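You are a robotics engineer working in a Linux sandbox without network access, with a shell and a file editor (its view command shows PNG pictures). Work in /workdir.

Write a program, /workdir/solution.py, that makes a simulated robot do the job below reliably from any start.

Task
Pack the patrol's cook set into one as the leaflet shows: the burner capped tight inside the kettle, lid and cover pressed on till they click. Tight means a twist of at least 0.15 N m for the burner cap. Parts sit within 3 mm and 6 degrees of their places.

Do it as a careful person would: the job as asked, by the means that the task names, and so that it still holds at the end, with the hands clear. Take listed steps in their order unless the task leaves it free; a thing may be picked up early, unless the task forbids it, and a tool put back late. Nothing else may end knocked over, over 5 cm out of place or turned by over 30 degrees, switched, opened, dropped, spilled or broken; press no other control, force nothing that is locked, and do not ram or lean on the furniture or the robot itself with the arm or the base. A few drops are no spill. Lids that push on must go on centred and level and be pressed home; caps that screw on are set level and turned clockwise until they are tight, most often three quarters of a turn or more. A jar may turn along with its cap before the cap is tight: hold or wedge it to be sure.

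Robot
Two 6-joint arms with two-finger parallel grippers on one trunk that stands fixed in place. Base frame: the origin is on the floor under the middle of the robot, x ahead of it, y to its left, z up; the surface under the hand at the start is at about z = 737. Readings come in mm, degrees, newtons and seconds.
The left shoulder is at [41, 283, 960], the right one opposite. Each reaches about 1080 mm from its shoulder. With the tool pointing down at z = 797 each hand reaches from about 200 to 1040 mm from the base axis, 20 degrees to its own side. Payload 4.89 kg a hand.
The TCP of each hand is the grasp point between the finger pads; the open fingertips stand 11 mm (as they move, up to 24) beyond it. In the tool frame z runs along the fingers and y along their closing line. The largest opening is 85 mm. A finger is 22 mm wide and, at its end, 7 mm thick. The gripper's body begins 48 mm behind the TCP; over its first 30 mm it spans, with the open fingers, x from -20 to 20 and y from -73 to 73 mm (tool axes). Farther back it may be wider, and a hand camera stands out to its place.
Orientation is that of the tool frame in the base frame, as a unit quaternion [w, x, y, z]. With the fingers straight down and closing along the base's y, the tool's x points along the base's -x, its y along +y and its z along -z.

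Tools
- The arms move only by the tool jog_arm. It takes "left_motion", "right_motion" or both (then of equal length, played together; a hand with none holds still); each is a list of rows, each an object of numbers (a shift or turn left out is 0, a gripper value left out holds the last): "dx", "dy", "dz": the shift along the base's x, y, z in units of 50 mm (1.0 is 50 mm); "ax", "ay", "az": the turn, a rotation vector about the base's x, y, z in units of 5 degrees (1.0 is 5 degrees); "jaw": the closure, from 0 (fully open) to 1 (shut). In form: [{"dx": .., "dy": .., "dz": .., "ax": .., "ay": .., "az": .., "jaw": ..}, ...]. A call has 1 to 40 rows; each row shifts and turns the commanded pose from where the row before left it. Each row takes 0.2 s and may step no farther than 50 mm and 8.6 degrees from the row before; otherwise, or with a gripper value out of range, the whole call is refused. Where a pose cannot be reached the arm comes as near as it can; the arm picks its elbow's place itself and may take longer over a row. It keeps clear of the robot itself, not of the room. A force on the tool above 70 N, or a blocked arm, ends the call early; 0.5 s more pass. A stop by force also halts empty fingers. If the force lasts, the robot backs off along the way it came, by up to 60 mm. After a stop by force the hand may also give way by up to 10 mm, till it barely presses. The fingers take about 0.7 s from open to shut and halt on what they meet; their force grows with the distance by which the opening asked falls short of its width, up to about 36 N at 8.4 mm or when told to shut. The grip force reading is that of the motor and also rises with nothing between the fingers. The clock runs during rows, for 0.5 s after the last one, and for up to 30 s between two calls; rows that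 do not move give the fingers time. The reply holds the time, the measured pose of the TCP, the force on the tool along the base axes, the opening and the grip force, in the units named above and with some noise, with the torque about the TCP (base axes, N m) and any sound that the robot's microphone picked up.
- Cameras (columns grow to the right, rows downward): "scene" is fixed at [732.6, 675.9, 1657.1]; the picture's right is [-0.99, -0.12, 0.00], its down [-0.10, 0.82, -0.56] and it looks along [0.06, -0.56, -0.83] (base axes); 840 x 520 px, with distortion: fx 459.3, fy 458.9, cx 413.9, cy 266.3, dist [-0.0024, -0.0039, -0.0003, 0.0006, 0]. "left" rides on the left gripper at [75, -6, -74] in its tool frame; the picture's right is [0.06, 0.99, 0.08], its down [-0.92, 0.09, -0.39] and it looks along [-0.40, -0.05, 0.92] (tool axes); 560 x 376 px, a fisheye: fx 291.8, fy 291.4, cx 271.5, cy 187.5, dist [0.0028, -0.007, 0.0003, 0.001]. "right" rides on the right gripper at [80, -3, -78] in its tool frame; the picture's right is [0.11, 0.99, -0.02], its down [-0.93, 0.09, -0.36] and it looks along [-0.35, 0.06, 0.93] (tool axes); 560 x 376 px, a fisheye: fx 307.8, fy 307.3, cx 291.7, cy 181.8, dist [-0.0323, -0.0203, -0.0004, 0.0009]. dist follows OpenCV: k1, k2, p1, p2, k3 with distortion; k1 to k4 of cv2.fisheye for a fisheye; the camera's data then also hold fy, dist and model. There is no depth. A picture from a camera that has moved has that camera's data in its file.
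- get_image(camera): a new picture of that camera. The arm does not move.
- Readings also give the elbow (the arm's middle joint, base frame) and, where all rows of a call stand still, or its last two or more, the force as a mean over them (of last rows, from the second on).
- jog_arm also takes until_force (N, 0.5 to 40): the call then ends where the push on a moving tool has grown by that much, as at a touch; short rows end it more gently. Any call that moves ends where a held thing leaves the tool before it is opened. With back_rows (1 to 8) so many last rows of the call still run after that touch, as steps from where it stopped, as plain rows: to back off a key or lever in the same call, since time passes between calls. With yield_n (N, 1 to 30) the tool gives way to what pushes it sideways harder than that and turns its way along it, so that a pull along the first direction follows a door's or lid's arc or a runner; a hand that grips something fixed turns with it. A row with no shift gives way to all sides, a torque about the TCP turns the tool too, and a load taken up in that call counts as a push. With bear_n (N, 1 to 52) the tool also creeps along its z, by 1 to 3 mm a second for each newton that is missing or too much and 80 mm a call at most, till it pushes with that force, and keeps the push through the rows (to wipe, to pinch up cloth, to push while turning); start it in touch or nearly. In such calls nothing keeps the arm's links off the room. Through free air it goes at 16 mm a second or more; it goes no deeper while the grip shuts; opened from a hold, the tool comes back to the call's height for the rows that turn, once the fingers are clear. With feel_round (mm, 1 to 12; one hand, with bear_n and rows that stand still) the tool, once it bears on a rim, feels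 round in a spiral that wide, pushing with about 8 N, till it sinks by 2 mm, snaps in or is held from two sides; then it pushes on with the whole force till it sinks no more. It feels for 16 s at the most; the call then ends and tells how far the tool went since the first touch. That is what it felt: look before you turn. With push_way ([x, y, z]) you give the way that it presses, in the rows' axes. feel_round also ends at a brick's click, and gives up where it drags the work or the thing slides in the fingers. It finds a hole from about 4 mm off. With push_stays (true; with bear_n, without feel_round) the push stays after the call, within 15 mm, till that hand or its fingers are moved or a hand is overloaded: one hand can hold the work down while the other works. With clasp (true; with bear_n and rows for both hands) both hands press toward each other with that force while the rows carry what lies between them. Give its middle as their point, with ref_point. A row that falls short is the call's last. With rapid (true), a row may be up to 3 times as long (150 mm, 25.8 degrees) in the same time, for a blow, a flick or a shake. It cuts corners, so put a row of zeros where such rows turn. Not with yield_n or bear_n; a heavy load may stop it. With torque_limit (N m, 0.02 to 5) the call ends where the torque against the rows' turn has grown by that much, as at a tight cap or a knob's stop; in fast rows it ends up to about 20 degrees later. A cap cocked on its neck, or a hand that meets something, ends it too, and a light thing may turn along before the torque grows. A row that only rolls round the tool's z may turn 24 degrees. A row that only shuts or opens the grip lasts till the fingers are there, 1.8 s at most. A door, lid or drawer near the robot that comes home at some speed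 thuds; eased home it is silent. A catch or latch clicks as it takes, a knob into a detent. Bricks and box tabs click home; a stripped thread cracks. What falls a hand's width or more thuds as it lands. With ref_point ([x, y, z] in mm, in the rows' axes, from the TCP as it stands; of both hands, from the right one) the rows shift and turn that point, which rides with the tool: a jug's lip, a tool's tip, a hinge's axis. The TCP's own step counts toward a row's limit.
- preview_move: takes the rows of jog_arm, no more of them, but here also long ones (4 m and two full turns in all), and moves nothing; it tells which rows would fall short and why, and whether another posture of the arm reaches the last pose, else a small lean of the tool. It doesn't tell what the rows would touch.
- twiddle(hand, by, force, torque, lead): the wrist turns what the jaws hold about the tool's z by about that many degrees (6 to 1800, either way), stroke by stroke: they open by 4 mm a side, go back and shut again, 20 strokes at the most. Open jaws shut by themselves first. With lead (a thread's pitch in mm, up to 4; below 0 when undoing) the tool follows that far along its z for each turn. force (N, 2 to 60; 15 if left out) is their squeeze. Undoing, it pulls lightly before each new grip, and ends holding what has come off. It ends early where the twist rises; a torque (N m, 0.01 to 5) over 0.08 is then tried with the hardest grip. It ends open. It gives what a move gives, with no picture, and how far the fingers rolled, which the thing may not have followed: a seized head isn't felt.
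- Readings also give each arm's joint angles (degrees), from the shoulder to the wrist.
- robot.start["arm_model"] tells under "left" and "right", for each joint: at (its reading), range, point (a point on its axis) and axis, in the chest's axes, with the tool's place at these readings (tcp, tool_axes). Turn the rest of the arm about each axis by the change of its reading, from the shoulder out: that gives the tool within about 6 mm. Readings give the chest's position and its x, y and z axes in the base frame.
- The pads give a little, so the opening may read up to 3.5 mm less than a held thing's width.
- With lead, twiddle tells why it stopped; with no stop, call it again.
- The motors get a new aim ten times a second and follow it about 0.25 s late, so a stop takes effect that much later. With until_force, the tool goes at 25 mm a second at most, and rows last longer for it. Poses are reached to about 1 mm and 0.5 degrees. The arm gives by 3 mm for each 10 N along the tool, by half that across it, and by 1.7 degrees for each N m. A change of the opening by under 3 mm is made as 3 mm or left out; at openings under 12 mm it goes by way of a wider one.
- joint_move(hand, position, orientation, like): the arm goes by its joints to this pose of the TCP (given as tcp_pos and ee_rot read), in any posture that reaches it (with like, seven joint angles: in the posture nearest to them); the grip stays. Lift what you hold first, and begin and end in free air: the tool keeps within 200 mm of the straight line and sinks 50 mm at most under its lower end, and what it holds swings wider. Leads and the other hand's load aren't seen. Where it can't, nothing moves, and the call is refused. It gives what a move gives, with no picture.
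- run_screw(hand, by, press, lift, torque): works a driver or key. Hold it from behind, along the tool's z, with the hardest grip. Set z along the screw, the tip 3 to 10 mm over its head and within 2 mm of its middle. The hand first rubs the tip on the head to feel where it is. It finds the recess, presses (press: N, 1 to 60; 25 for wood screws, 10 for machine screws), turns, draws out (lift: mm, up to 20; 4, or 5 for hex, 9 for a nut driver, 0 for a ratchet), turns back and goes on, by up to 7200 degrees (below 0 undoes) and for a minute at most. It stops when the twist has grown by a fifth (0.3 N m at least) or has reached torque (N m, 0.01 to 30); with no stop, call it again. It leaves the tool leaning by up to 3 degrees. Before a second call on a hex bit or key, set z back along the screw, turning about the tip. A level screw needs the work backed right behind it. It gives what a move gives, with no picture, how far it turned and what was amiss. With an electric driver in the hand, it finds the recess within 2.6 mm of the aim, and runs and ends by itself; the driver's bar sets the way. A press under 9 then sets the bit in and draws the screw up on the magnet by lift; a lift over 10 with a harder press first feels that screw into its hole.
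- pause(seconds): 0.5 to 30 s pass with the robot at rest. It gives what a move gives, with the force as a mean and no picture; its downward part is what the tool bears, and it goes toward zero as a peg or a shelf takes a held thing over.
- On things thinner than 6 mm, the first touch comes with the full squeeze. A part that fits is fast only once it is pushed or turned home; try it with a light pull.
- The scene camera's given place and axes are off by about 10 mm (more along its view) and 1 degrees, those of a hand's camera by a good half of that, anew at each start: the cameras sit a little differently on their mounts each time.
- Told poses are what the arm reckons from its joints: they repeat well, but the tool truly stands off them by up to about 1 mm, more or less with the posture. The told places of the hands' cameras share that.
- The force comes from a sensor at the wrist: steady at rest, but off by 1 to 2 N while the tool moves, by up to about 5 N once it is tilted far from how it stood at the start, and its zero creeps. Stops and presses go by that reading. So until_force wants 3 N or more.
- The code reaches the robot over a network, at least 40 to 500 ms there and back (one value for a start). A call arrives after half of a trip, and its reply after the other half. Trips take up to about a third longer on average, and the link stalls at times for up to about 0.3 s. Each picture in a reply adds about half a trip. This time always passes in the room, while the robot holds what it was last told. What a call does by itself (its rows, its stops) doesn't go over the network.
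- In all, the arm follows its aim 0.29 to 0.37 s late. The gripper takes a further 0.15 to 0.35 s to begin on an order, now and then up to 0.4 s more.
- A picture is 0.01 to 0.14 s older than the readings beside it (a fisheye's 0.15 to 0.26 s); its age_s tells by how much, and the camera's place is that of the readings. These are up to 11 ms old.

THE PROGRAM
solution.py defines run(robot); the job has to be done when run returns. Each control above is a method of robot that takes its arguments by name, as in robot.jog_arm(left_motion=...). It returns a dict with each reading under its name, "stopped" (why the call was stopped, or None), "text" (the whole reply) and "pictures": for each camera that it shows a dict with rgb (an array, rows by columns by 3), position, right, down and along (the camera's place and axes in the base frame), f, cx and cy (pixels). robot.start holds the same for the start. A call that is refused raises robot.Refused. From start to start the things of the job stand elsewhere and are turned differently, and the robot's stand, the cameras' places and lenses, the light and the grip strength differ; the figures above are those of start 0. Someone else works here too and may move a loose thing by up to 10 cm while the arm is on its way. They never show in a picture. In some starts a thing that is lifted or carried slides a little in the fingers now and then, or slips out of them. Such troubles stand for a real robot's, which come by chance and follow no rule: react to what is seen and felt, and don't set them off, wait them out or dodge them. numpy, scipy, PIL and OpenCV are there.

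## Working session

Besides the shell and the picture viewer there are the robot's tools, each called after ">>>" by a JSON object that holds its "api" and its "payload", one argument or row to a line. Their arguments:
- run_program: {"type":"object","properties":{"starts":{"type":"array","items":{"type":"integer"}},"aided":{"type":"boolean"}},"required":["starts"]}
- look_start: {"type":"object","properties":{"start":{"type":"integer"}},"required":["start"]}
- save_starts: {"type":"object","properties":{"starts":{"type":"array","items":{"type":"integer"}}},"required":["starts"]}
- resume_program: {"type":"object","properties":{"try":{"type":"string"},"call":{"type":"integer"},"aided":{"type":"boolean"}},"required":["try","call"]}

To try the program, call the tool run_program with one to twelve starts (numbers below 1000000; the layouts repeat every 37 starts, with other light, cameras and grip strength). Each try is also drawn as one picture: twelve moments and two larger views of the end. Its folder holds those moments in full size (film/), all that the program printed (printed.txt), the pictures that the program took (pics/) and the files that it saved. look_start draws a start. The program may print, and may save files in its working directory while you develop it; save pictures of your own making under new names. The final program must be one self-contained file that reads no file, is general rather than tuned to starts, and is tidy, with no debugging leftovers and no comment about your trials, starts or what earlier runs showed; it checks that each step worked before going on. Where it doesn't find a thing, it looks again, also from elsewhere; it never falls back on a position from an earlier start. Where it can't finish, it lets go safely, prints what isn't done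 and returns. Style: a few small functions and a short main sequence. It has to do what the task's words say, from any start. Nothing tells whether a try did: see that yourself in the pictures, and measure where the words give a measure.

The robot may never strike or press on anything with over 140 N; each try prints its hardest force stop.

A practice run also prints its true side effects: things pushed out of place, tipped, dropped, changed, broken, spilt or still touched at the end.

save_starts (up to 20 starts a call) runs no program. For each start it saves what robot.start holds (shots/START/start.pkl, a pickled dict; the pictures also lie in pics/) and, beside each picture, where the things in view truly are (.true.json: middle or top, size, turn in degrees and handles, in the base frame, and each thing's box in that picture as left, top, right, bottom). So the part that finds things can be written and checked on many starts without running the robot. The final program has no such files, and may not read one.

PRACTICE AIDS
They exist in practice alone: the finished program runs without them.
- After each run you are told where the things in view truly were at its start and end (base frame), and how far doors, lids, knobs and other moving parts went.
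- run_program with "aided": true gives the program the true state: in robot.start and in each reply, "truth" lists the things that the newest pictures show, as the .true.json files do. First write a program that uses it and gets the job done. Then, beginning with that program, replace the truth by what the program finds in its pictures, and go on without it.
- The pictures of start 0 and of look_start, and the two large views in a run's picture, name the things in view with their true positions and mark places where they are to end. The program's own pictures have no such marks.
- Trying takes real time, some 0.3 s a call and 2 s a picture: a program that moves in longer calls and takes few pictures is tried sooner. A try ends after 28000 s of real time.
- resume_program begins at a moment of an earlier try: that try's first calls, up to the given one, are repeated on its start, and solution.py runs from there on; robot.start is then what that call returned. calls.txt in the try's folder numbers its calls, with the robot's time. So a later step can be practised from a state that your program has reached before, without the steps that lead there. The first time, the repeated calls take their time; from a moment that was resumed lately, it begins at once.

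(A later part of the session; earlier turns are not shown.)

View /workdir/runs/016_start111/film.png

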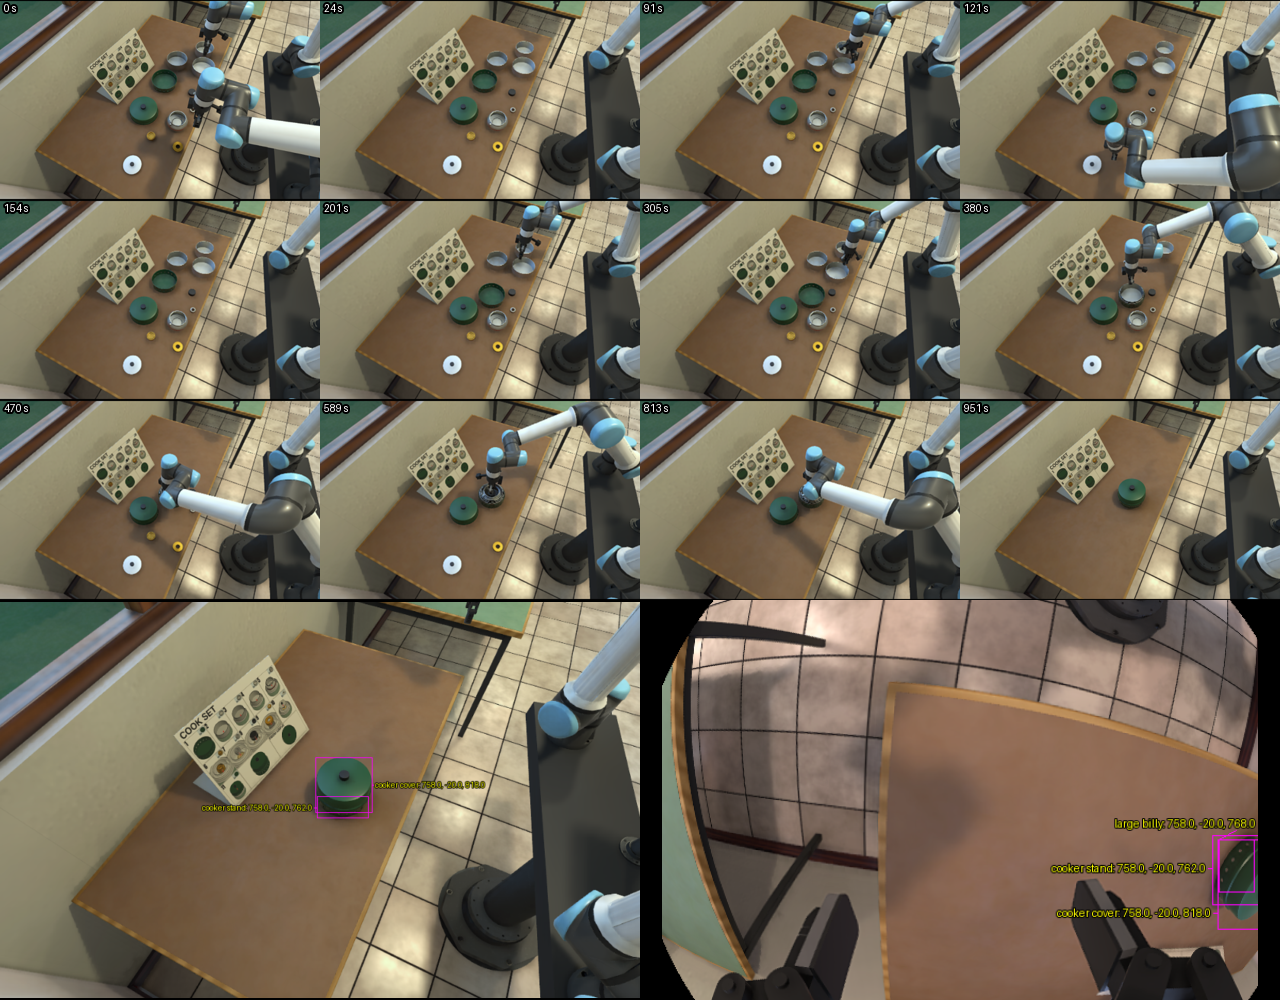

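```bash
cd /workdir; for r in 111 112; do echo == $r; grep -E 'STACK|TRUE|HEARD|STOP|< screw|< press|< tap|< lay|< off_c' runs/016_start$r/trace.txt | cut -c1-260 | sed 's/^ *//' ; done
```

```text
== 111
#29 85.2s R 28 [0.2, 0.4, -40.5, -0.2, -0.0, 0.1]  {'until_force': 3.5} -> [704.7, -200.2, 761.3] F [-0.6, 0.4, 0.2] Tz 0.01 gap 0.0 STOP stopped in row 16 (right hand): the force on the tool changed by as much as was asked; the 
#43 124.7s L 28 [0.9, 0.4, -40.6, 0.1, 0.0, -0.2]  {'until_force': 3.5} -> [756.7, 354.5, 761.2] F [-0.5, -0.2, 1.4] Tz 0.02 gap 0.0 STOP stopped in row 15 (left hand): the force on the tool changed by as much as was asked; the  
#70 188.9s R 39 [-0.5, -0.3, -97.4, -0.2, 0.1, -0.4]  {'until_force': 3.5} -> [787.1, -97.1, 794.0] F [-0.2, 0.7, -4.2] Tz 0.01 gap 2.4 STOP stopped in row 39 (right hand): the force on the tool changed by as much as was asked; the 
#137 335.7s R 38 [-0.0, 0.5, -94.2, 0.1, 0.1, -0.0]  {'until_force': 3.5} -> [732.1, -93.9, 811.8] F [-0.1, 0.5, -3.4] Tz 0.01 gap 3.6 STOP stopped in row 38 (right hand): the force on the tool changed by as much as was asked; the 
< off_centre 0.55 
< pack  STACK large[0.4, 0.4]
TRUE  large[0.0, 0.0]
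#160 379.9s R 37 [0.2, -0.2, -90.1, -0.3, 0.4, 0.2]  {'until_force': 3.5} -> [781.6, -87.1, 819.3] F [-0.4, -0.6, -2.0] Tz 0.03 gap 3.6 STOP stopped in row 37 (right hand): the force on the tool changed by as much as was asked; the 
< off_centre 0.32 
< pack  STACK large[0.4, 0.4] medium[-0.2, -0.2]
TRUE  large[0.0, 0.0] medium[-1.0, -1.0]
#180 421.1s R 35 [-0.5, 0.2, -85.2, -0.1, -0.0, -0.1]  {'until_force': 3.5} -> [780.1, -80.8, 826.9] F [-0.3, -0.4, 0.0] Tz 0.03 gap 3.6 STOP stopped in row 35 (right hand): the force on the tool changed by as much as was asked; the 
< off_centre 0.53 
< pack  STACK large[0.4, 0.4] medium[-0.2, -0.2] small[0.4, 0.3]
TRUE  large[0.0, 0.0] medium[-1.0, -1.0] small[0.0, 0.0]
#202 467.8s L 33 [-0.4, 0.1, -81.5, -0.2, -0.2, -0.3]  {'until_force': 3.5} -> [775.9, 22.0, 829.2] F [-1.2, -0.7, 0.6] Tz 0.01 gap 4.0 STOP stopped in row 33 (left hand): the force on the tool changed by as much as was asked; the  
< off_centre 0.92 
< pack  STACK large[0.4, 0.4] medium[-0.2, -0.2] small[0.4, 0.3] kettle[1.2, 0.8]
TRUE  large[0.0, 0.0] medium[-1.0, -1.0] small[0.0, 0.0] kettle[1.0, 1.0]
#225 504.9s L 10 [0.3, 0.1, -24.2, -0.2, 0.4, 0.0]  {'until_force': 3.5} -> [757.8, -20.0, 796.9] F [-0.3, 0.0, 0.5] Tz 0.01 gap 40.0 STOP stopped in row 10 (left hand): the force on the tool changed by as much as was asked; the  
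< off_centre 0.71 
< pack  STACK large[0.4, 0.4] medium[-0.2, -0.2] small[0.4, 0.3] kettle[1.2, 0.8] burner[0.7, 1.3]
TRUE  large[0.0, 0.0] medium[-1.0, -1.0] small[0.0, 0.0] kettle[1.0, 1.0] burner[0.0, 1.0]
#243 533.7s L 10 [-0.3, -0.1, -24.7, 0.2, 0.1, 0.0]  {'until_force': 3.5} -> [758.5, -19.7, 806.7] F [-0.6, -0.6, 0.4] Tz 0.01 gap 32.8 STOP stopped in row 10 (left hand): the force on the tool changed by as much as was asked; the  
< off_centre 0.75 
< pack  STACK large[0.4, 0.4] medium[-0.2, -0.2] small[0.4, 0.3] kettle[1.2, 0.8] burner[0.7, 1.3] flame[1.2, 1.9]
TRUE  large[0.0, 0.0] medium[-1.0, -1.0] small[0.0, 0.0] kettle[1.0, 1.0] burner[0.0, 1.0] flame[1.0, 1.0]
#266 575.1s R 10 [-0.3, -0.3, -23.7, 0.0, -0.1, -0.2]  {'until_force': 3.5} -> [758.2, -19.3, 811.9] F [-0.3, 0.1, 0.0] Tz 0.02 gap 48.4 STOP stopped in row 10 (right hand): the force on the tool changed by as much as was asked; the 
< off_centre 0.58 
#276 595.2s R 11 [0.6, 0.2, -20.4, -0.3, 0.1, -0.3]  {'until_force': 3.5} -> [758.7, -18.6, 822.3] F [-0.1, -0.4, 0.9] Tz 0.01 gap 24.8 STOP stopped in row 8 (right hand): the force on the tool changed by as much as was asked; the  
< lay_fingers_on 1.01 
#286 630.1s R 11 [0.3, -0.2, -20.3, 0.3, -0.2, 0.1]  {'until_force': 3.5} -> [758.3, -18.1, 820.4] F [-0.8, 0.3, 1.1] Tz 0.0 gap 22.4 STOP stopped in row 10 (right hand): the force on the tool changed by as much as was asked; the 
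< lay_fingers_on -0.89 
#296 662.2s R 11 [-0.5, 0.2, -20.1, 0.3, -0.2, 0.0]  {'until_force': 3.5} -> [758.7, -19.0, 819.0] F [-1.1, -0.8, 0.1] Tz 0.03 gap 16.0 STOP stopped in row 10 (right hand): the force on the tool changed by as much as was asked; the 
< lay_fingers_on -2.29 
#306 696.7s R 11 [-0.3, 0.7, -20.8, 0.0, 0.0, -0.2]  {'until_force': 3.5} -> [758.4, -18.3, 818.7] F [0.4, -0.6, 0.1] Tz 0.02 gap 23.6 STOP stopped in row 10 (right hand): the force on the tool changed by as much as was asked; the 
< lay_fingers_on -2.59 
#308 700.0s R 40 [0.0, 0.0, -1.8, 0.0, 0.0, -320.0]  {'torque_limit': 0.21} -> [758.8, -18.2, 818.5] F [-1.0, -0.1, 4.8] Tz 0.0 gap 23.6 STOP stopped in row 3 (right hand): the torque grew by the amount asked; the commanded pose is  
#315 712.0s R 11 [0.2, 0.1, -20.8, 0.2, -0.0, -0.0]  {'until_force': 3.5} -> [758.0, -18.6, 818.7] F [-0.6, -0.3, 0.8] Tz 0.03 gap 23.6 STOP stopped in row 10 (right hand): the force on the tool changed by as much as was asked; the 
< lay_fingers_on -2.59 
< off_centre 2.17 
< pack  STACK large[0.4, 0.4] medium[-0.2, -0.2] small[0.4, 0.3] kettle[1.2, 0.8] burner[0.7, 1.3] flame[1.2, 1.9] cap[3.4, 1.0]
TRUE  large[0.0, 0.0] medium[-1.0, 0.0] small[0.0, 1.0] kettle[2.0, 2.0] burner[4.0, 3.0] flame[4.0, 2.0] cap[4.0, 3.0]
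< off_centre 0.63 
#349 776.0s L 11 [0.2, -0.4, -20.6, -0.1, 0.2, -0.4]  {'until_force': 3.5} -> [760.9, -17.8, 820.7] F [-0.9, -0.3, 0.3] Tz 0.0 gap 28.4 STOP stopped in row 8 (left hand): the force on the tool changed by as much as was asked; the c 
< lay_fingers_on 0.13 
< off_centre 2.21 
< pack  STACK large[0.4, 0.4] medium[-0.2, -0.2] small[0.4, 0.3] kettle[1.2, 0.8] burner[0.7, 1.3] flame[1.2, 1.9] cap[3.4, 1.0] simmer[2.9, 0.9]
TRUE  large[0.0, 0.0] medium[-1.0, 0.0] small[0.0, 1.0] kettle[2.0, 3.0] burner[4.0, 3.0] flame[5.0, 2.0] cap[4.0, 3.0] simmer[3.0, 2.0]
#369 811.3s L 11 [-0.1, 0.2, -25.9, -0.2, 0.2, 0.1]  {'until_force': 3.5} -> [759.9, -17.9, 842.8] F [-1.4, -1.7, -0.9] Tz 0.02 gap 21.2 STOP stopped in row 11 (left hand): the force on the tool changed by as much as was asked; the  HEARD snap
< off_centre 0.35 
#376 824.4s L 11 [0.1, 0.1, -21.3, -0.1, 0.2, 0.0]  {'until_force': 3.5} -> [759.8, -17.1, 854.1] F [-0.3, -1.3, 0.6] Tz 0.03 gap 0.0 STOP stopped in row 9 (left hand): the force on the tool changed by as much as was asked; the c 
< lay_fingers_on -0.88 
< off_centre 3.11 
#395 860.1s R 12 [-0.1, 0.1, -28.4, -0.1, 0.1, 0.1]  {'until_force': 3.5} -> [758.1, -19.5, 842.4] F [0.1, -0.2, -2.4] Tz 0.02 gap 21.2 STOP stopped in row 12 (right hand): the force on the tool changed by as much as was asked; the 
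< off_centre 0.43 
< pack  STACK large[0.4, 0.4] medium[-0.2, -0.2] small[0.4, 0.3] kettle[1.2, 0.8] burner[0.7, 1.3] flame[1.2, 1.9] cap[3.4, 1.0] simmer[2.9, 0.9] lid[0.4, -0.1]
TRUE  large[0.0, 0.0] medium[-1.0, 0.0] small[0.0, 1.0] kettle[0.0, 1.0] burner[2.0, 0.0] flame[3.0, 0.0] cap[2.0, 0.0] simmer[1.0, 0.0] lid[0.0, 1.0]
#418 911.9s L 28 [-0.3, -0.2, -69.3, 0.0, 0.1, -0.0]  {'until_force': 3.5} -> [757.5, -20.0, 861.5] F [-0.1, -1.2, -2.3] Tz 0.0 gap 31.2 STOP stopped in row 28 (left hand): the force on the tool changed by as much as was asked; the  
< off_centre 0.70 
#428 929.4s L 11 [0.1, 0.5, -20.5, 0.0, 0.1, 0.4]  {'until_force': 3.5} -> [757.9, -20.7, 880.7] F [0.1, -1.0, 1.2] Tz 0.01 gap 0.0 STOP stopped in row 9 (left hand): the force on the tool changed by as much as was asked; the c 
< lay_fingers_on -0.09 
#433 939.3s L 6 [-0.4, 0.2, -3.1, 0.0, 0.0, 0.0]   -> [757.5, -21.0, 879.4] F [-0.8, 0.1, 28.7] Tz 0.0 gap 0.0  HEARD snap
< off_centre 0.74 
< pack  STACK large[0.4, 0.4] medium[-0.2, -0.2] small[0.4, 0.3] kettle[1.2, 0.8] burner[0.7, 1.3] flame[1.2, 1.9] cap[3.4, 1.0] simmer[2.9, 0.9] lid[0.4, -0.1] cover[0.5, -0.6]
TRUE  large[0.0, 0.0] medium[-1.0, 0.0] small[0.0, 1.0] kettle[0.0, 1.0] burner[2.0, 0.0] flame[3.0, 0.0] cap[2.0, 0.0] simmer[1.0, 0.0] lid[0.0, 1.0] cover[0.0, 0.0]
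== 112
#29 81.5s R 27 [0.0, -0.2, -40.0, -0.0, -0.1, -0.1]  {'until_force': 3.5} -> [742.7, -575.0, 761.3] F [-0.2, 0.2, 1.0] Tz 0.02 gap 0.0 STOP stopped in row 12 (right hand): the force on the tool changed by as much as was asked; the 
#43 119.2s L 27 [0.6, -0.6, -40.0, 0.1, -0.0, 0.2]  {'until_force': 3.5} -> [742.2, 265.6, 760.9] F [-0.3, -0.2, 0.3] Tz 0.01 gap 0.0 STOP stopped in row 12 (left hand): the force on the tool changed by as much as was asked; the  
#73 186.2s R 38 [-0.3, 0.4, -94.2, 0.1, -0.2, -0.0]  {'until_force': 3.5} -> [524.9, -346.3, 793.3] F [0.3, 0.3, -2.9] Tz 0.04 gap 3.0 STOP stopped in row 38 (right hand): the force on the tool changed by as much as was asked; the 
#97 229.6s R 37 [-0.8, 0.7, -91.5, -0.1, 0.0, 0.1]  {'until_force': 3.5} -> [539.0, -345.8, 810.5] F [0.3, 0.5, 0.6] Tz 0.01 gap 3.0 STOP stopped in row 37 (right hand): the force on the tool changed by as much as was asked; the 
< off_centre 0.42 
< pack  STACK large[-0.3, -0.3]
TRUE  large[0.0, 0.0]
#117 266.7s R 36 [-0.2, 0.1, -89.0, -0.1, 0.2, 0.0]  {'until_force': 3.5} -> [564.6, -343.4, 817.6] F [0.1, 0.6, 0.9] Tz 0.03 gap 3.4 STOP stopped in row 36 (right hand): the force on the tool changed by as much as was asked; the 
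< off_centre 0.32 
< pack  STACK large[-0.3, -0.3] medium[0.2, 0.3]
TRUE  large[0.0, 0.0] medium[0.0, 0.0]
#143 310.5s R 34 [0.3, -0.6, -84.2, -0.1, -0.2, 0.0]  {'until_force': 3.5} -> [564.4, -337.5, 826.1] F [0.4, 0.3, 0.5] Tz 0.04 gap 3.0 STOP stopped in row 34 (right hand): the force on the tool changed by as much as was asked; the 
< off_centre 0.56 
< pack  STACK large[-0.3, -0.3] medium[0.2, 0.3] small[0.2, 0.5]
TRUE  large[0.0, 0.0] medium[0.0, 0.0] small[0.0, 0.0]
#199 425.0s R 33 [0.1, -0.3, -80.9, 0.1, 0.0, -0.2]  {'until_force': 3.5} -> [592.1, -307.5, 828.2] F [0.4, 0.6, 0.5] Tz 0.04 gap 4.2 STOP stopped in row 33 (right hand): the force on the tool changed by as much as was asked; the 
< off_centre 0.40 
< pack  STACK large[-0.3, -0.3] medium[0.2, 0.3] small[0.2, 0.5] kettle[-0.2, 0.5]
TRUE  large[0.0, 0.0] medium[0.0, 0.0] small[0.0, 0.0] kettle[0.0, 0.0]
#220 468.6s L 10 [-0.3, 0.1, -23.1, -0.1, -0.1, 0.2]  {'until_force': 3.5} -> [562.5, -274.4, 797.0] F [-0.3, -0.6, 1.2] Tz 0.05 gap 40.3 STOP stopped in row 10 (left hand): the force on the tool changed by as much as was asked; the  
< off_centre 0.44 
< pack  STACK large[-0.3, -0.3] medium[0.2, 0.3] small[0.2, 0.5] kettle[-0.2, 0.5] burner[-0.4, 0.9]
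TRUE  large[0.0, 0.0] medium[0.0, 0.0] small[0.0, 0.0] kettle[0.0, 0.0] burner[0.0, 0.0]
#244 510.9s R 10 [-0.0, -0.1, -22.6, 0.1, 0.1, 0.1]  {'until_force': 3.5} -> [562.3, -273.1, 806.0] F [0.0, 0.1, 1.5] Tz 0.01 gap 31.2 STOP stopped in row 10 (right hand): the force on the tool changed by as much as was asked; the 
< off_centre 3.67 
#265 540.2s R 10 [-0.2, -0.1, -23.5, 0.3, 0.1, 0.0]  {'until_force': 3.5} -> [559.3, -274.9, 805.3] F [0.0, 0.4, 1.5] Tz 0.03 gap 32.3 STOP stopped in row 10 (right hand): the force on the tool changed by as much as was asked; the 
< off_centre 2.92 
#287 571.1s R 10 [-0.1, -0.4, -24.5, -0.1, -0.2, -0.2]  {'until_force': 3.5} -> [558.7, -275.7, 805.6] F [0.7, 0.8, 1.4] Tz 0.05 gap 32.3 STOP stopped in row 10 (right hand): the force on the tool changed by as much as was asked; the 
< off_centre 3.06 
#312 606.9s R 10 [-0.3, -0.2, -23.8, -0.1, -0.2, 0.2]  {'until_force': 3.5} -> [556.3, -275.5, 806.6] F [0.3, 0.1, 1.4] Tz 0.03 gap 32.3 STOP stopped in row 10 (right hand): the force on the tool changed by as much as was asked; the 
< off_centre 1.43 
< pack  STACK large[-0.3, -0.3] medium[0.2, 0.3] small[0.2, 0.5] kettle[-0.2, 0.5] burner[-0.4, 0.9] flame[-1.7, 0.5]
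TRUE  large[0.0, 0.0] medium[0.0, 0.0] small[0.0, 0.0] kettle[-2.0, 0.0] burner[-5.0, -1.0] flame[-6.0, -1.0]
#335 646.9s R 10 [0.5, 0.1, -23.5, 0.1, 0.1, 0.1]  {'until_force': 3.5} -> [554.4, -272.6, 813.8] F [0.2, 0.7, 1.2] Tz 0.01 gap 47.9 STOP stopped in row 9 (right hand): the force on the tool changed by as much as was asked; the  
#338 651.1s R 6 [0.2, -0.1, -13.6, 0.1, 0.1, 0.1]  {'until_force': 3.5} -> [556.0, -272.7, 813.6] F [0.4, 0.4, 1.3] Tz 0.02 gap 47.9 STOP stopped in row 4 (right hand): the force on the tool changed by as much as was asked; the  
#343 657.9s R 6 [0.8, 0.0, -13.3, 0.1, 0.1, 0.1]  {'until_force': 3.5} -> [555.6, -271.8, 814.0] F [0.5, 0.7, 0.9] Tz 0.03 gap 47.9 STOP stopped in row 4 (right hand): the force on the tool changed by as much as was asked; the  
#346 662.0s R 6 [-0.3, 0.0, -13.6, 0.1, 0.1, 0.1]  {'until_force': 3.5} -> [554.6, -271.4, 813.9] F [0.3, 0.3, 1.4] Tz 0.03 gap 47.9 STOP stopped in row 4 (right hand): the force on the tool changed by as much as was asked; the  
#349 666.2s R 6 [0.3, -0.3, -13.6, 0.1, 0.1, 0.1]  {'until_force': 3.5} -> [553.8, -272.3, 813.8] F [0.2, 0.6, 1.0] Tz 0.02 gap 47.9 STOP stopped in row 5 (right hand): the force on the tool changed by as much as was asked; the  
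#352 670.4s R 6 [-0.1, 0.2, -13.4, 0.1, 0.1, 0.1]  {'until_force': 3.5} -> [554.3, -273.8, 813.7] F [0.3, 0.4, 1.7] Tz 0.01 gap 47.9 STOP stopped in row 4 (right hand): the force on the tool changed by as much as was asked; the  
#357 677.3s R 6 [-0.0, 0.3, -13.3, -0.4, 0.0, 0.1]  {'until_force': 3.5} -> [555.7, -273.9, 813.5] F [0.0, 1.0, 0.8] Tz 0.02 gap 47.9 STOP stopped in row 4 (right hand): the force on the tool changed by as much as was asked; the  
#361 682.8s R 6 [0.1, -0.3, -13.5, 0.2, 0.1, 0.1]  {'until_force': 3.5} -> [556.7, -272.2, 813.7] F [0.3, 0.4, 1.2] Tz 0.04 gap 47.9 STOP stopped in row 4 (right hand): the force on the tool changed by as much as was asked; the  
#365 688.3s R 6 [-0.2, -0.3, -13.4, -0.1, -0.2, -0.2]  {'until_force': 3.5} -> [555.9, -270.1, 813.7] F [-0.1, 0.5, 0.7] Tz 0.0 gap 47.9 STOP stopped in row 4 (right hand): the force on the tool changed by as much as was asked; the  
#370 695.1s R 6 [0.2, 0.3, -13.4, 0.3, -0.2, -0.0]  {'until_force': 3.5} -> [553.5, -270.8, 813.8] F [0.4, 0.4, 1.3] Tz 0.01 gap 47.9 STOP stopped in row 4 (right hand): the force on the tool changed by as much as was asked; the  
#373 699.4s R 6 [0.2, -0.1, -13.5, -0.2, -0.1, -0.1]  {'until_force': 3.5} -> [553.0, -271.7, 813.6] F [0.5, 0.6, 0.8] Tz 0.01 gap 47.9 STOP stopped in row 5 (right hand): the force on the tool changed by as much as was asked; the  
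#376 703.5s R 6 [0.1, -0.0, -13.3, -0.2, -0.1, -0.0]  {'until_force': 3.5} -> [552.7, -273.7, 813.7] F [0.4, 0.4, 0.7] Tz 0.03 gap 47.9 STOP stopped in row 4 (right hand): the force on the tool changed by as much as was asked; the  
#381 710.4s R 6 [0.6, 0.1, -13.4, 0.2, -0.1, -0.0]  {'until_force': 3.5} -> [553.6, -275.3, 813.9] F [0.0, 0.4, 1.3] Tz 0.0 gap 47.9 STOP stopped in row 4 (right hand): the force on the tool changed by as much as was asked; the  
#386 717.5s R 6 [1.0, -0.1, -12.7, 0.3, 0.3, -0.1]  {'until_force': 3.5} -> [556.5, -274.4, 810.5] F [0.3, 0.6, 0.5] Tz 0.01 gap 47.9 STOP stopped in row 5 (right hand): the force on the tool changed by as much as was asked; the  
< off_centre 2.15 
#395 737.0s R 11 [-0.0, 0.1, -21.2, 0.1, -0.1, -0.0]  {'until_force': 3.5} -> [556.3, -274.4, 821.7] F [0.2, 0.8, 1.0] Tz 0.03 gap 23.9 STOP stopped in row 8 (right hand): the force on the tool changed by as much as was asked; the  
< lay_fingers_on 1.75 
#405 768.2s R 11 [0.1, -0.5, -20.8, -0.3, -0.4, 0.4]  {'until_force': 3.5} -> [556.5, -274.1, 820.0] F [0.3, 1.0, 1.4] Tz 0.05 gap 23.9 STOP stopped in row 9 (right hand): the force on the tool changed by as much as was asked; the  
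< lay_fingers_on 0.05 
#415 799.7s R 11 [0.2, -0.0, -20.8, 0.0, 0.2, 0.1]  {'until_force': 3.5} -> [555.9, -274.2, 818.3] F [0.2, 0.7, 1.0] Tz 0.05 gap 23.9 STOP stopped in row 10 (right hand): the force on the tool changed by as much as was asked; the 
< lay_fingers_on -1.65 
#425 833.9s R 11 [0.4, 0.4, -20.6, -0.2, -0.1, -0.5]  {'until_force': 3.5} -> [555.9, -274.3, 817.5] F [0.5, 0.5, 1.5] Tz 0.01 gap 23.9 STOP stopped in row 11 (right hand): the force on the tool changed by as much as was asked; the 
< lay_fingers_on -2.45 
#427 838.0s R 40 [0.0, 0.0, -1.8, 0.0, 0.0, -320.0]  {'torque_limit': 0.21} -> [557.6, -273.4, 817.0] F [-0.8, 0.5, 8.4] Tz -0.01 gap 20.9 STOP stopped in row 3 (right hand): the torque grew by the amount asked; the commanded pose is  
#431 846.8s R 11 [0.3, 0.3, -20.9, 0.0, 0.0, -0.0]  {'until_force': 3.5} -> [556.0, -274.6, 817.4] F [0.7, 0.5, 1.1] Tz 0.02 gap 23.6 STOP stopped in row 11 (right hand): the force on the tool changed by as much as was asked; the 
< lay_fingers_on -2.55 
< off_centre 1.54 
< pack  STACK large[-0.3, -0.3] medium[0.2, 0.3] small[0.2, 0.5] kettle[-0.2, 0.5] burner[-0.4, 0.9] flame[-1.7, 0.5] cap[-1.4, -0.6]
TRUE  large[0.0, 0.0] medium[0.0, 0.0] small[-1.0, 0.0] kettle[-4.0, 0.0] burner[-5.0, -1.0] flame[-5.0, -2.0] cap[-5.0, -1.0]
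< off_centre 1.24 
#467 915.1s L 11 [-0.7, -0.1, -21.4, 0.2, 0.4, 0.1]  {'until_force': 3.5} -> [557.0, -274.2, 819.9] F [-0.5, -0.3, 1.1] Tz 0.0 gap 28.1 STOP stopped in row 9 (left hand): the force on the tool changed by as much as was asked; the c 
< lay_fingers_on 0.67 
< off_centre 0.88 
< pack  STACK large[-0.3, -0.3] medium[0.2, 0.3] small[0.2, 0.5] kettle[-0.2, 0.5] burner[-0.4, 0.9] flame[-1.7, 0.5] cap[-1.4, -0.6] simmer[-1.2, 0.6]
TRUE  large[0.0, 0.0] medium[0.0, 0.0] small[-2.0, -1.0] kettle[-4.0, -1.0] burner[-5.0, -1.0] flame[-5.0, -2.0] cap[-5.0, -1.0] simmer[-5.0, 0.0]
#492 960.5s L 11 [-0.4, -0.3, -27.3, -0.2, 0.1, -0.3]  {'until_force': 3.5} -> [558.7, -275.3, 842.3] F [-0.2, 0.3, 1.4] Tz 0.03 gap 20.9 STOP stopped in row 11 (left hand): the force on the tool changed by as much as was asked; the  
< off_centre 0.88 
#502 978.9s L 11 [0.3, -0.3, -21.5, -0.4, 0.0, -0.1]  {'until_force': 3.5} -> [559.3, -274.7, 853.3] F [0.0, -0.1, 1.6] Tz 0.04 gap 0.0 STOP stopped in row 9 (left hand): the force on the tool changed by as much as was asked; the c 
< lay_fingers_on 0.33 
#504 982.8s L 6 [-0.3, 0.3, -3.2, 0.0, 0.0, 0.0]   -> [559.1, -274.6, 852.0] F [0.5, -0.6, 12.8] Tz 0.03 gap 0.0  HEARD snap
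< off_centre 1.65 
< pack  STACK large[-0.3, -0.3] medium[0.2, 0.3] small[0.2, 0.5] kettle[-0.2, 0.5] burner[-0.4, 0.9] flame[-1.7, 0.5] cap[-1.4, -0.6] simmer[-1.2, 0.6] lid[-1.5, 0.6]
TRUE  large[0.0, 0.0] medium[0.0, 0.0] small[-2.0, -1.0] kettle[-4.0, -1.0] burner[-5.0, -1.0] flame[-6.0, -2.0] cap[-5.0, -1.0] simmer[-5.0, -1.0] lid[-4.0, -1.0]
#527 1027.3s L 28 [-0.2, -0.1, -69.2, -0.1, 0.0, -0.0]  {'until_force': 3.5} -> [560.3, -276.4, 859.5] F [0.3, 0.5, -2.4] Tz 0.02 gap 30.4 STOP stopped in row 28 (left hand): the force on the tool changed by as much as was asked; the  
< off_centre 1.36 
#537 1046.4s L 11 [-0.6, 0.5, -21.3, -0.3, 0.1, -0.1]  {'until_force': 3.5} -> [561.4, -276.6, 878.3] F [0.0, 0.1, 1.3] Tz 0.02 gap 0.0 STOP stopped in row 9 (left hand): the force on the tool changed by as much as was asked; the c 
< lay_fingers_on 0.03 
#545 1062.2s L 6 [-0.3, 0.3, -2.8, 0.0, 0.0, 0.0]   -> [561.4, -275.8, 877.1] F [3.6, -1.1, 43.1] Tz 0.0 gap 0.0  HEARD snap
< off_centre 1.27 
< pack  STACK large[-0.3, -0.3] medium[0.2, 0.3] small[0.2, 0.5] kettle[-0.2, 0.5] burner[-0.4, 0.9] flame[-1.7, 0.5] cap[-1.4, -0.6] simmer[-1.2, 0.6] lid[-1.5, 0.6] cover[1.2, -0.4]
TRUE  large[1.0, 1.0] medium[1.0, 2.0] small[-2.0, 1.0] kettle[-3.0, 1.0] burner[-5.0, 0.0] flame[-5.0, -1.0] cap[-5.0, 0.0] simmer[-5.0, 1.0] lid[-3.0, 1.0] cover[0.0, 0.0]
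```

```bash
cd /workdir && awk '/> screw_tight/,/< screw_tight/' runs/016_start111/trace.txt | sed 's/^ *//' | cut -c1-190; awk '/> pack\(<flame/,/#268 /' runs/016_start112/trace.txt | sed 's/^ *//' | cut -c1-190
```

```text
> pack(<flame ring [655.0, -197.5, 737.6]>)
> persist(<flame ring [655.0, -197.5, 737.6]>)
> choose_grasp(<flame ring [655.0, -197.5, 737.6]>, 6.45, 0)
< choose_grasp Grasp(right,<flame ring [655.0, -197.5, 737.6]>,6.45,20,-1,0) 
> confirm(right, <burner [562.1, -273.6, 756.7]>)
> close_view(right, <burner [562.1, -273.6, 756.7]>)
#226 483.0s L 25 [-129.9, 918.5, 145.2, -0.2, 0.2, 5.0]   -> [480.2, 639.0, 1037.3] F [0.3, -0.3, 0.5] Tz 0.02 gap 85.1  
#227 487.0s R 16 [151.0, 367.8, -195.4, -0.2, -0.1, 1.6] [85.0]  -> [631.1, -271.1, 842.7] F [0.0, 0.3, 0.1] Tz 0.03 gap 85.1  
#228 picture 71 right
< close_view  
> locate(<burner [562.1, -273.6, 756.7]>, 8)
< locate [[561.9, -273.35],0.47] ERR [-0.1, 0.7] tilt 0 z [756.0, 781.0]
< confirm  
> confirm(right, <flame ring [655.0, -197.5, 737.6]>)
> close_view(right, <flame ring [655.0, -197.5, 737.6]>)
#229 489.4s R 8 [92.2, 83.7, -0.1, 0.1, -0.2, 6.7] [85.0]  -> [723.5, -187.4, 842.9] F [0.0, 0.3, 0.1] Tz 0.01 gap 85.1  
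#230 picture 72 right
< close_view  
> locate(<flame ring [655.0, -197.5, 737.6]>, 8)
< locate [[654.78, -197.8],0.81] ERR [-0.2, -0.8] tilt 0 z [737.0, 754.0]
< confirm  
> transfer(Grasp(right,<flame ring [654.8, -197.8, 737.6]>,6.45,20,-1,0), [561.9, -273.35, 772.03], 0)
> grip(Grasp(right,<flame ring [654.8, -197.8, 737.6]>,6.45,20,-1,0))
#231 491.9s R 8 [-68.7, -10.4, -58.2, -0.2, 0.1, 20.3] [44.0]  -> [654.1, -197.9, 784.3] F [0.4, 1.0, 0.5] Tz 0.02 gap 43.7  
#232 493.3s R 3 [0.7, 0.1, 0.4, 0.3, 0.2, -0.1]   -> [655.0, -198.1, 784.5] F [-0.2, 0.5, 0.4] Tz 0.03 gap 43.7  
#233 picture 73 right
> locate(<flame ring [654.8, -197.8, 737.6]>, 12)
< locate [[654.58, -198.2],0.80] ERR [-0.4, -1.2] tilt 0 z [737.0, 754.0]
#234 495.4s R 6 [-0.2, 0.3, -13.3, -0.2, 0.2, -0.1]  {'until_force': 3.5} -> [655.1, -196.7, 771.7] F [0.2, 0.6, 0.2] Tz 0.01 gap 43.7  
#235 496.7s R 3 [-0.3, -1.1, -0.5, -0.2, -0.3, -0.1]   -> [654.9, -198.6, 771.7] F [0.1, 0.4, 0.3] Tz 0.0 gap 43.7  
#236 498.1s R 3 [-0.1, 0.8, -0.5, 0.3, 0.2, -0.1]   -> [655.1, -197.6, 770.7] F [0.0, 0.6, 0.2] Tz 0.02 gap 43.7  
#237 499.4s R 3 [-0.3, -0.2, 0.5, -0.2, -0.3, 0.4]   -> [655.1, -197.6, 770.8] F [0.0, 0.3, -0.2] Tz 0.02 gap 43.7  
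#238 501.6s R 4 [0, 0, 0, 0, 0, 0] [0.0]  -> [654.9, -197.7, 771.7] F [0.0, 0.8, 0.1] Tz 0.02 gap 31.2  
> seen_slide(Grasp(right,<flame ring [654.8, -197.8, 737.6]>,6.45,20,-1,0))
#239 picture 74 right
< seen_slide [-0.42, -0.24, 1.25, 0.09, -0.09] true [655.0, -198.0, 746.0] tilt 0 z [737.0, 754.0]
< grip [-0.42, -0.24, 1.25, 0.09, -0.09] 
> carry(Grasp(right,<flame ring [654.8, -197.8, 737.6]>,6.45,20,-1,0), [561.9, -273.35, 772.03])
#240 505.5s R 15 [-93.0, -75.6, 52.9, -0.2, 0.2, -6.9]   -> [561.5, -273.7, 823.5] F [0.1, 0.1, 0.4] Tz 0.02 gap 31.2  
< carry  
> lower(Grasp(right,<flame ring [654.8, -197.8, 737.6]>,6.45,20,-1,0), [561.9, -273.35, 772.03], [-0.42, -0.24, 1.25, 0.09, -0.09], 0)
> seen_slide(Grasp(right,<flame ring [654.8, -197.8, 737.6]>,6.45,20,-1,0))
#241 picture 75 right
< seen_slide [-0.15, 0.09, 0.72, 0.02, -0.15] true [561.0, -274.0, 798.0] tilt 0 z [789.0, 807.0]
#242 507.0s R 3 [0.4, 0.4, 0.0, 0.0, -0.2, -0.2]   -> [561.9, -272.9, 824.3] F [-0.1, 0.8, 0.0] Tz 0.02 gap 31.2  
#243 508.3s R 3 [-0.0, -0.4, -0.8, 0.1, 0.1, 0.1]   -> [561.9, -273.2, 823.2] F [0.2, 0.6, -0.1] Tz 0.02 gap 31.2  
#244 510.9s R 10 [-0.0, -0.1, -22.6, 0.1, 0.1, 0.1]  {'until_force': 3.5} -> [562.3, -273.1, 806.0] F [0.0, 0.1, 1.5] Tz 0.01 gap 31.2 STOP stopped in row 10 (right hand): the force on the t
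< lower  
> let_go(right, 9.45)
#245 512.9s R 4 [0, 0, 0, 0, 0, 0] [35.7]  -> [562.2, -273.1, 806.0] F [-0.3, 0.3, 0.3] Tz 0.02 gap 36.1  
#246 514.6s R 5 [0.0, 0.0, 9.4, 0.0, 0.0, 0.0]   -> [562.1, -272.8, 815.5] F [0.2, 0.7, -0.6] Tz -0.02 gap 36.1  
#247 516.2s R 4 [0, 0, 0, 0, 0, 0] [36.1]  -> [562.1, -272.8, 815.4] F [0.0, 0.6, -0.2] Tz -0.01 gap 36.1  
< let_go  
< transfer  
> off_centre(right, <flame ring [561.9, -273.3, 772.0]>, <burner [561.9, -273.3, 756.7]>)
> close_view(right, <burner [561.9, -273.3, 756.7]>)
#248 518.4s R 7 [68.8, 1.3, 27.2, 0.1, 0.1, -20.3] [85.0]  -> [630.6, -271.7, 842.6] F [-0.1, 0.8, 0.0] Tz 0.0 gap 85.1  
#249 picture 76 right
< close_view  
> locate(<flame ring [561.9, -273.3, 772.0]>, 6)
< locate [[562.07, -273.06],0.69] ERR [0.1, -0.1] tilt 0 z [771.0, 789.0]
> locate(<burner [561.9, -273.3, 756.7]>, 4)
< locate [[560.17, -276.19],0.45] ERR [-1.8, -2.2] tilt 0 z [756.0, 781.0]
< off_centre 3.67 
> choose_grasp(<flame ring [562.1, -273.1, 772.0]>, 6.45, 40)
< choose_grasp Grasp(right,<flame ring [562.1, -273.1, 772.0]>,6.45,40,-1,0) 
> confirm(right, <burner [560.2, -276.2, 756.7]>)
> close_view(right, <burner [560.2, -276.2, 756.7]>)
#250 520.3s R 5 [-1.4, -3.0, -0.0, 0.0, -0.3, -0.4] [85.0]  -> [629.5, -275.2, 842.5] F [0.2, 0.7, 0.1] Tz 0.01 gap 85.1  
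#251 picture 77 right
< close_view  
> locate(<burner [560.2, -276.2, 756.7]>, 8)
< locate [[559.29, -274.99],0.43] ERR [-2.7, -1.0] tilt 0 z [756.0, 781.0]
< confirm  
> confirm(right, <flame ring [562.1, -273.1, 772.0]>)
> close_view(right, <flame ring [562.1, -273.1, 772.0]>)
#252 522.2s R 5 [1.5, 4.1, 0.1, 0.1, 0.2, 0.4] [85.0]  -> [630.5, -270.9, 842.9] F [0.0, 0.5, 0.2] Tz 0.03 gap 85.1  
#253 picture 78 right
< close_view  
> locate(<flame ring [562.1, -273.1, 772.0]>, 8)
< locate [[562.19, -272.99],0.66] ERR [0.2, 0.0] tilt 0 z [771.0, 789.0]
< confirm  
> transfer(Grasp(right,<flame ring [562.2, -273.0, 772.0]>,6.45,40,-1,0), [559.29, -274.99, 772.03], 0)
> grip(Grasp(right,<flame ring [562.2, -273.0, 772.0]>,6.45,40,-1,0))
#254 525.2s R 10 [-68.3, -2.1, -23.8, -0.5, 0.1, 40.0] [35.5]  -> [562.2, -273.2, 818.8] F [-0.1, 0.2, 0.6] Tz 0.02 gap 35.7  
#255 526.5s R 3 [-0.0, 0.2, 0.3, 0.3, -0.0, 0.2]   -> [562.3, -273.2, 818.9] F [0.0, 0.4, 0.5] Tz 0.02 gap 35.7  
#256 picture 79 right
> locate(<flame ring [562.2, -273.0, 772.0]>, 12)
< locate [[562.3, -273.02],0.77] ERR [0.3, -0.0] tilt 0 z [771.0, 789.0]
#257 528.6s R 6 [-0.1, 0.2, -13.3, 0.3, -0.0, 0.2]  {'until_force': 3.5} -> [562.2, -273.2, 806.6] F [0.0, 0.4, 0.5] Tz 0.02 gap 35.7  
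#258 530.0s R 3 [-0.0, 0.2, -1.0, -0.2, -0.1, -0.3]   -> [562.5, -272.0, 804.9] F [0.2, 0.1, 0.6] Tz 0.03 gap 35.7  
#259 531.3s R 3 [-0.3, -1.0, 0.7, -0.2, -0.1, 0.1]   -> [562.4, -272.9, 805.9] F [0.3, -0.1, 0.3] Tz 0.01 gap 35.7  
#260 532.7s R 3 [-0.2, -0.1, -0.3, 0.3, -0.0, -0.3]   -> [561.7, -273.7, 805.4] F [0.2, 0.1, 0.5] Tz 0.03 gap 35.7  
#261 534.9s R 4 [0, 0, 0, 0, 0, 0] [0.0]  -> [561.7, -273.7, 805.5] F [0.3, 0.3, 0.7] Tz 0.03 gap 32.3  
> seen_slide(Grasp(right,<flame ring [562.2, -273.0, 772.0]>,6.45,40,-1,0))
#262 picture 80 right
< seen_slide [-0.93, -0.09, 0.32, -0.02, -0.34] true [562.0, -273.0, 780.0] tilt 0 z [771.0, 789.0]
< grip [-0.93, -0.09, 0.32, -0.02, -0.34] 
> carry(Grasp(right,<flame ring [562.2, -273.0, 772.0]>,6.45,40,-1,0), [559.29, -274.99, 772.03])
#263 537.4s R 8 [-2.4, -1.3, 19.1, -0.2, -0.1, 0.0]   -> [559.5, -274.9, 824.1] F [0.2, 0.6, 0.1] Tz 0.01 gap 32.3  
< carry  
> lower(Grasp(right,<flame ring [562.2, -273.0, 772.0]>,6.45,40,-1,0), [559.29, -274.99, 772.03], [-0.93, -0.09, 0.32, -0.02, -0.34], 0)
> seen_slide(Grasp(right,<flame ring [562.2, -273.0, 772.0]>,6.45,40,-1,0))
#264 picture 81 right
< seen_slide [-0.49, -0.3, -0.25, 0.01, -0.45] true [560.0, -274.0, 799.0] tilt 1 z [790.0, 808.0]
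#265 540.2s R 10 [-0.2, -0.1, -23.5, 0.3, 0.1, 0.0]  {'until_force': 3.5} -> [559.3, -274.9, 805.3] F [0.0, 0.4, 1.5] Tz 0.03 gap 32.3 STOP stopped in row 10 (right hand): the force on the t
< lower  
> let_go(right, 9.45)
#266 542.1s R 4 [0, 0, 0, 0, 0, 0] [36.8]  -> [559.2, -274.9, 805.3] F [-0.2, 0.3, 0.5] Tz 0.03 gap 37.2  
#267 543.9s R 5 [0.0, 0.0, 9.4, 0.0, 0.0, 0.0]   -> [559.3, -274.9, 814.6] F [0.4, 0.3, -0.1] Tz 0.02 gap 37.2  
#268 545.5s R 4 [0, 0, 0, 0, 0, 0] [37.2]  -> [559.2, -274.9, 814.5] F [0.4, 0.3, -0.2] Tz 0.02 gap 37.2  
```

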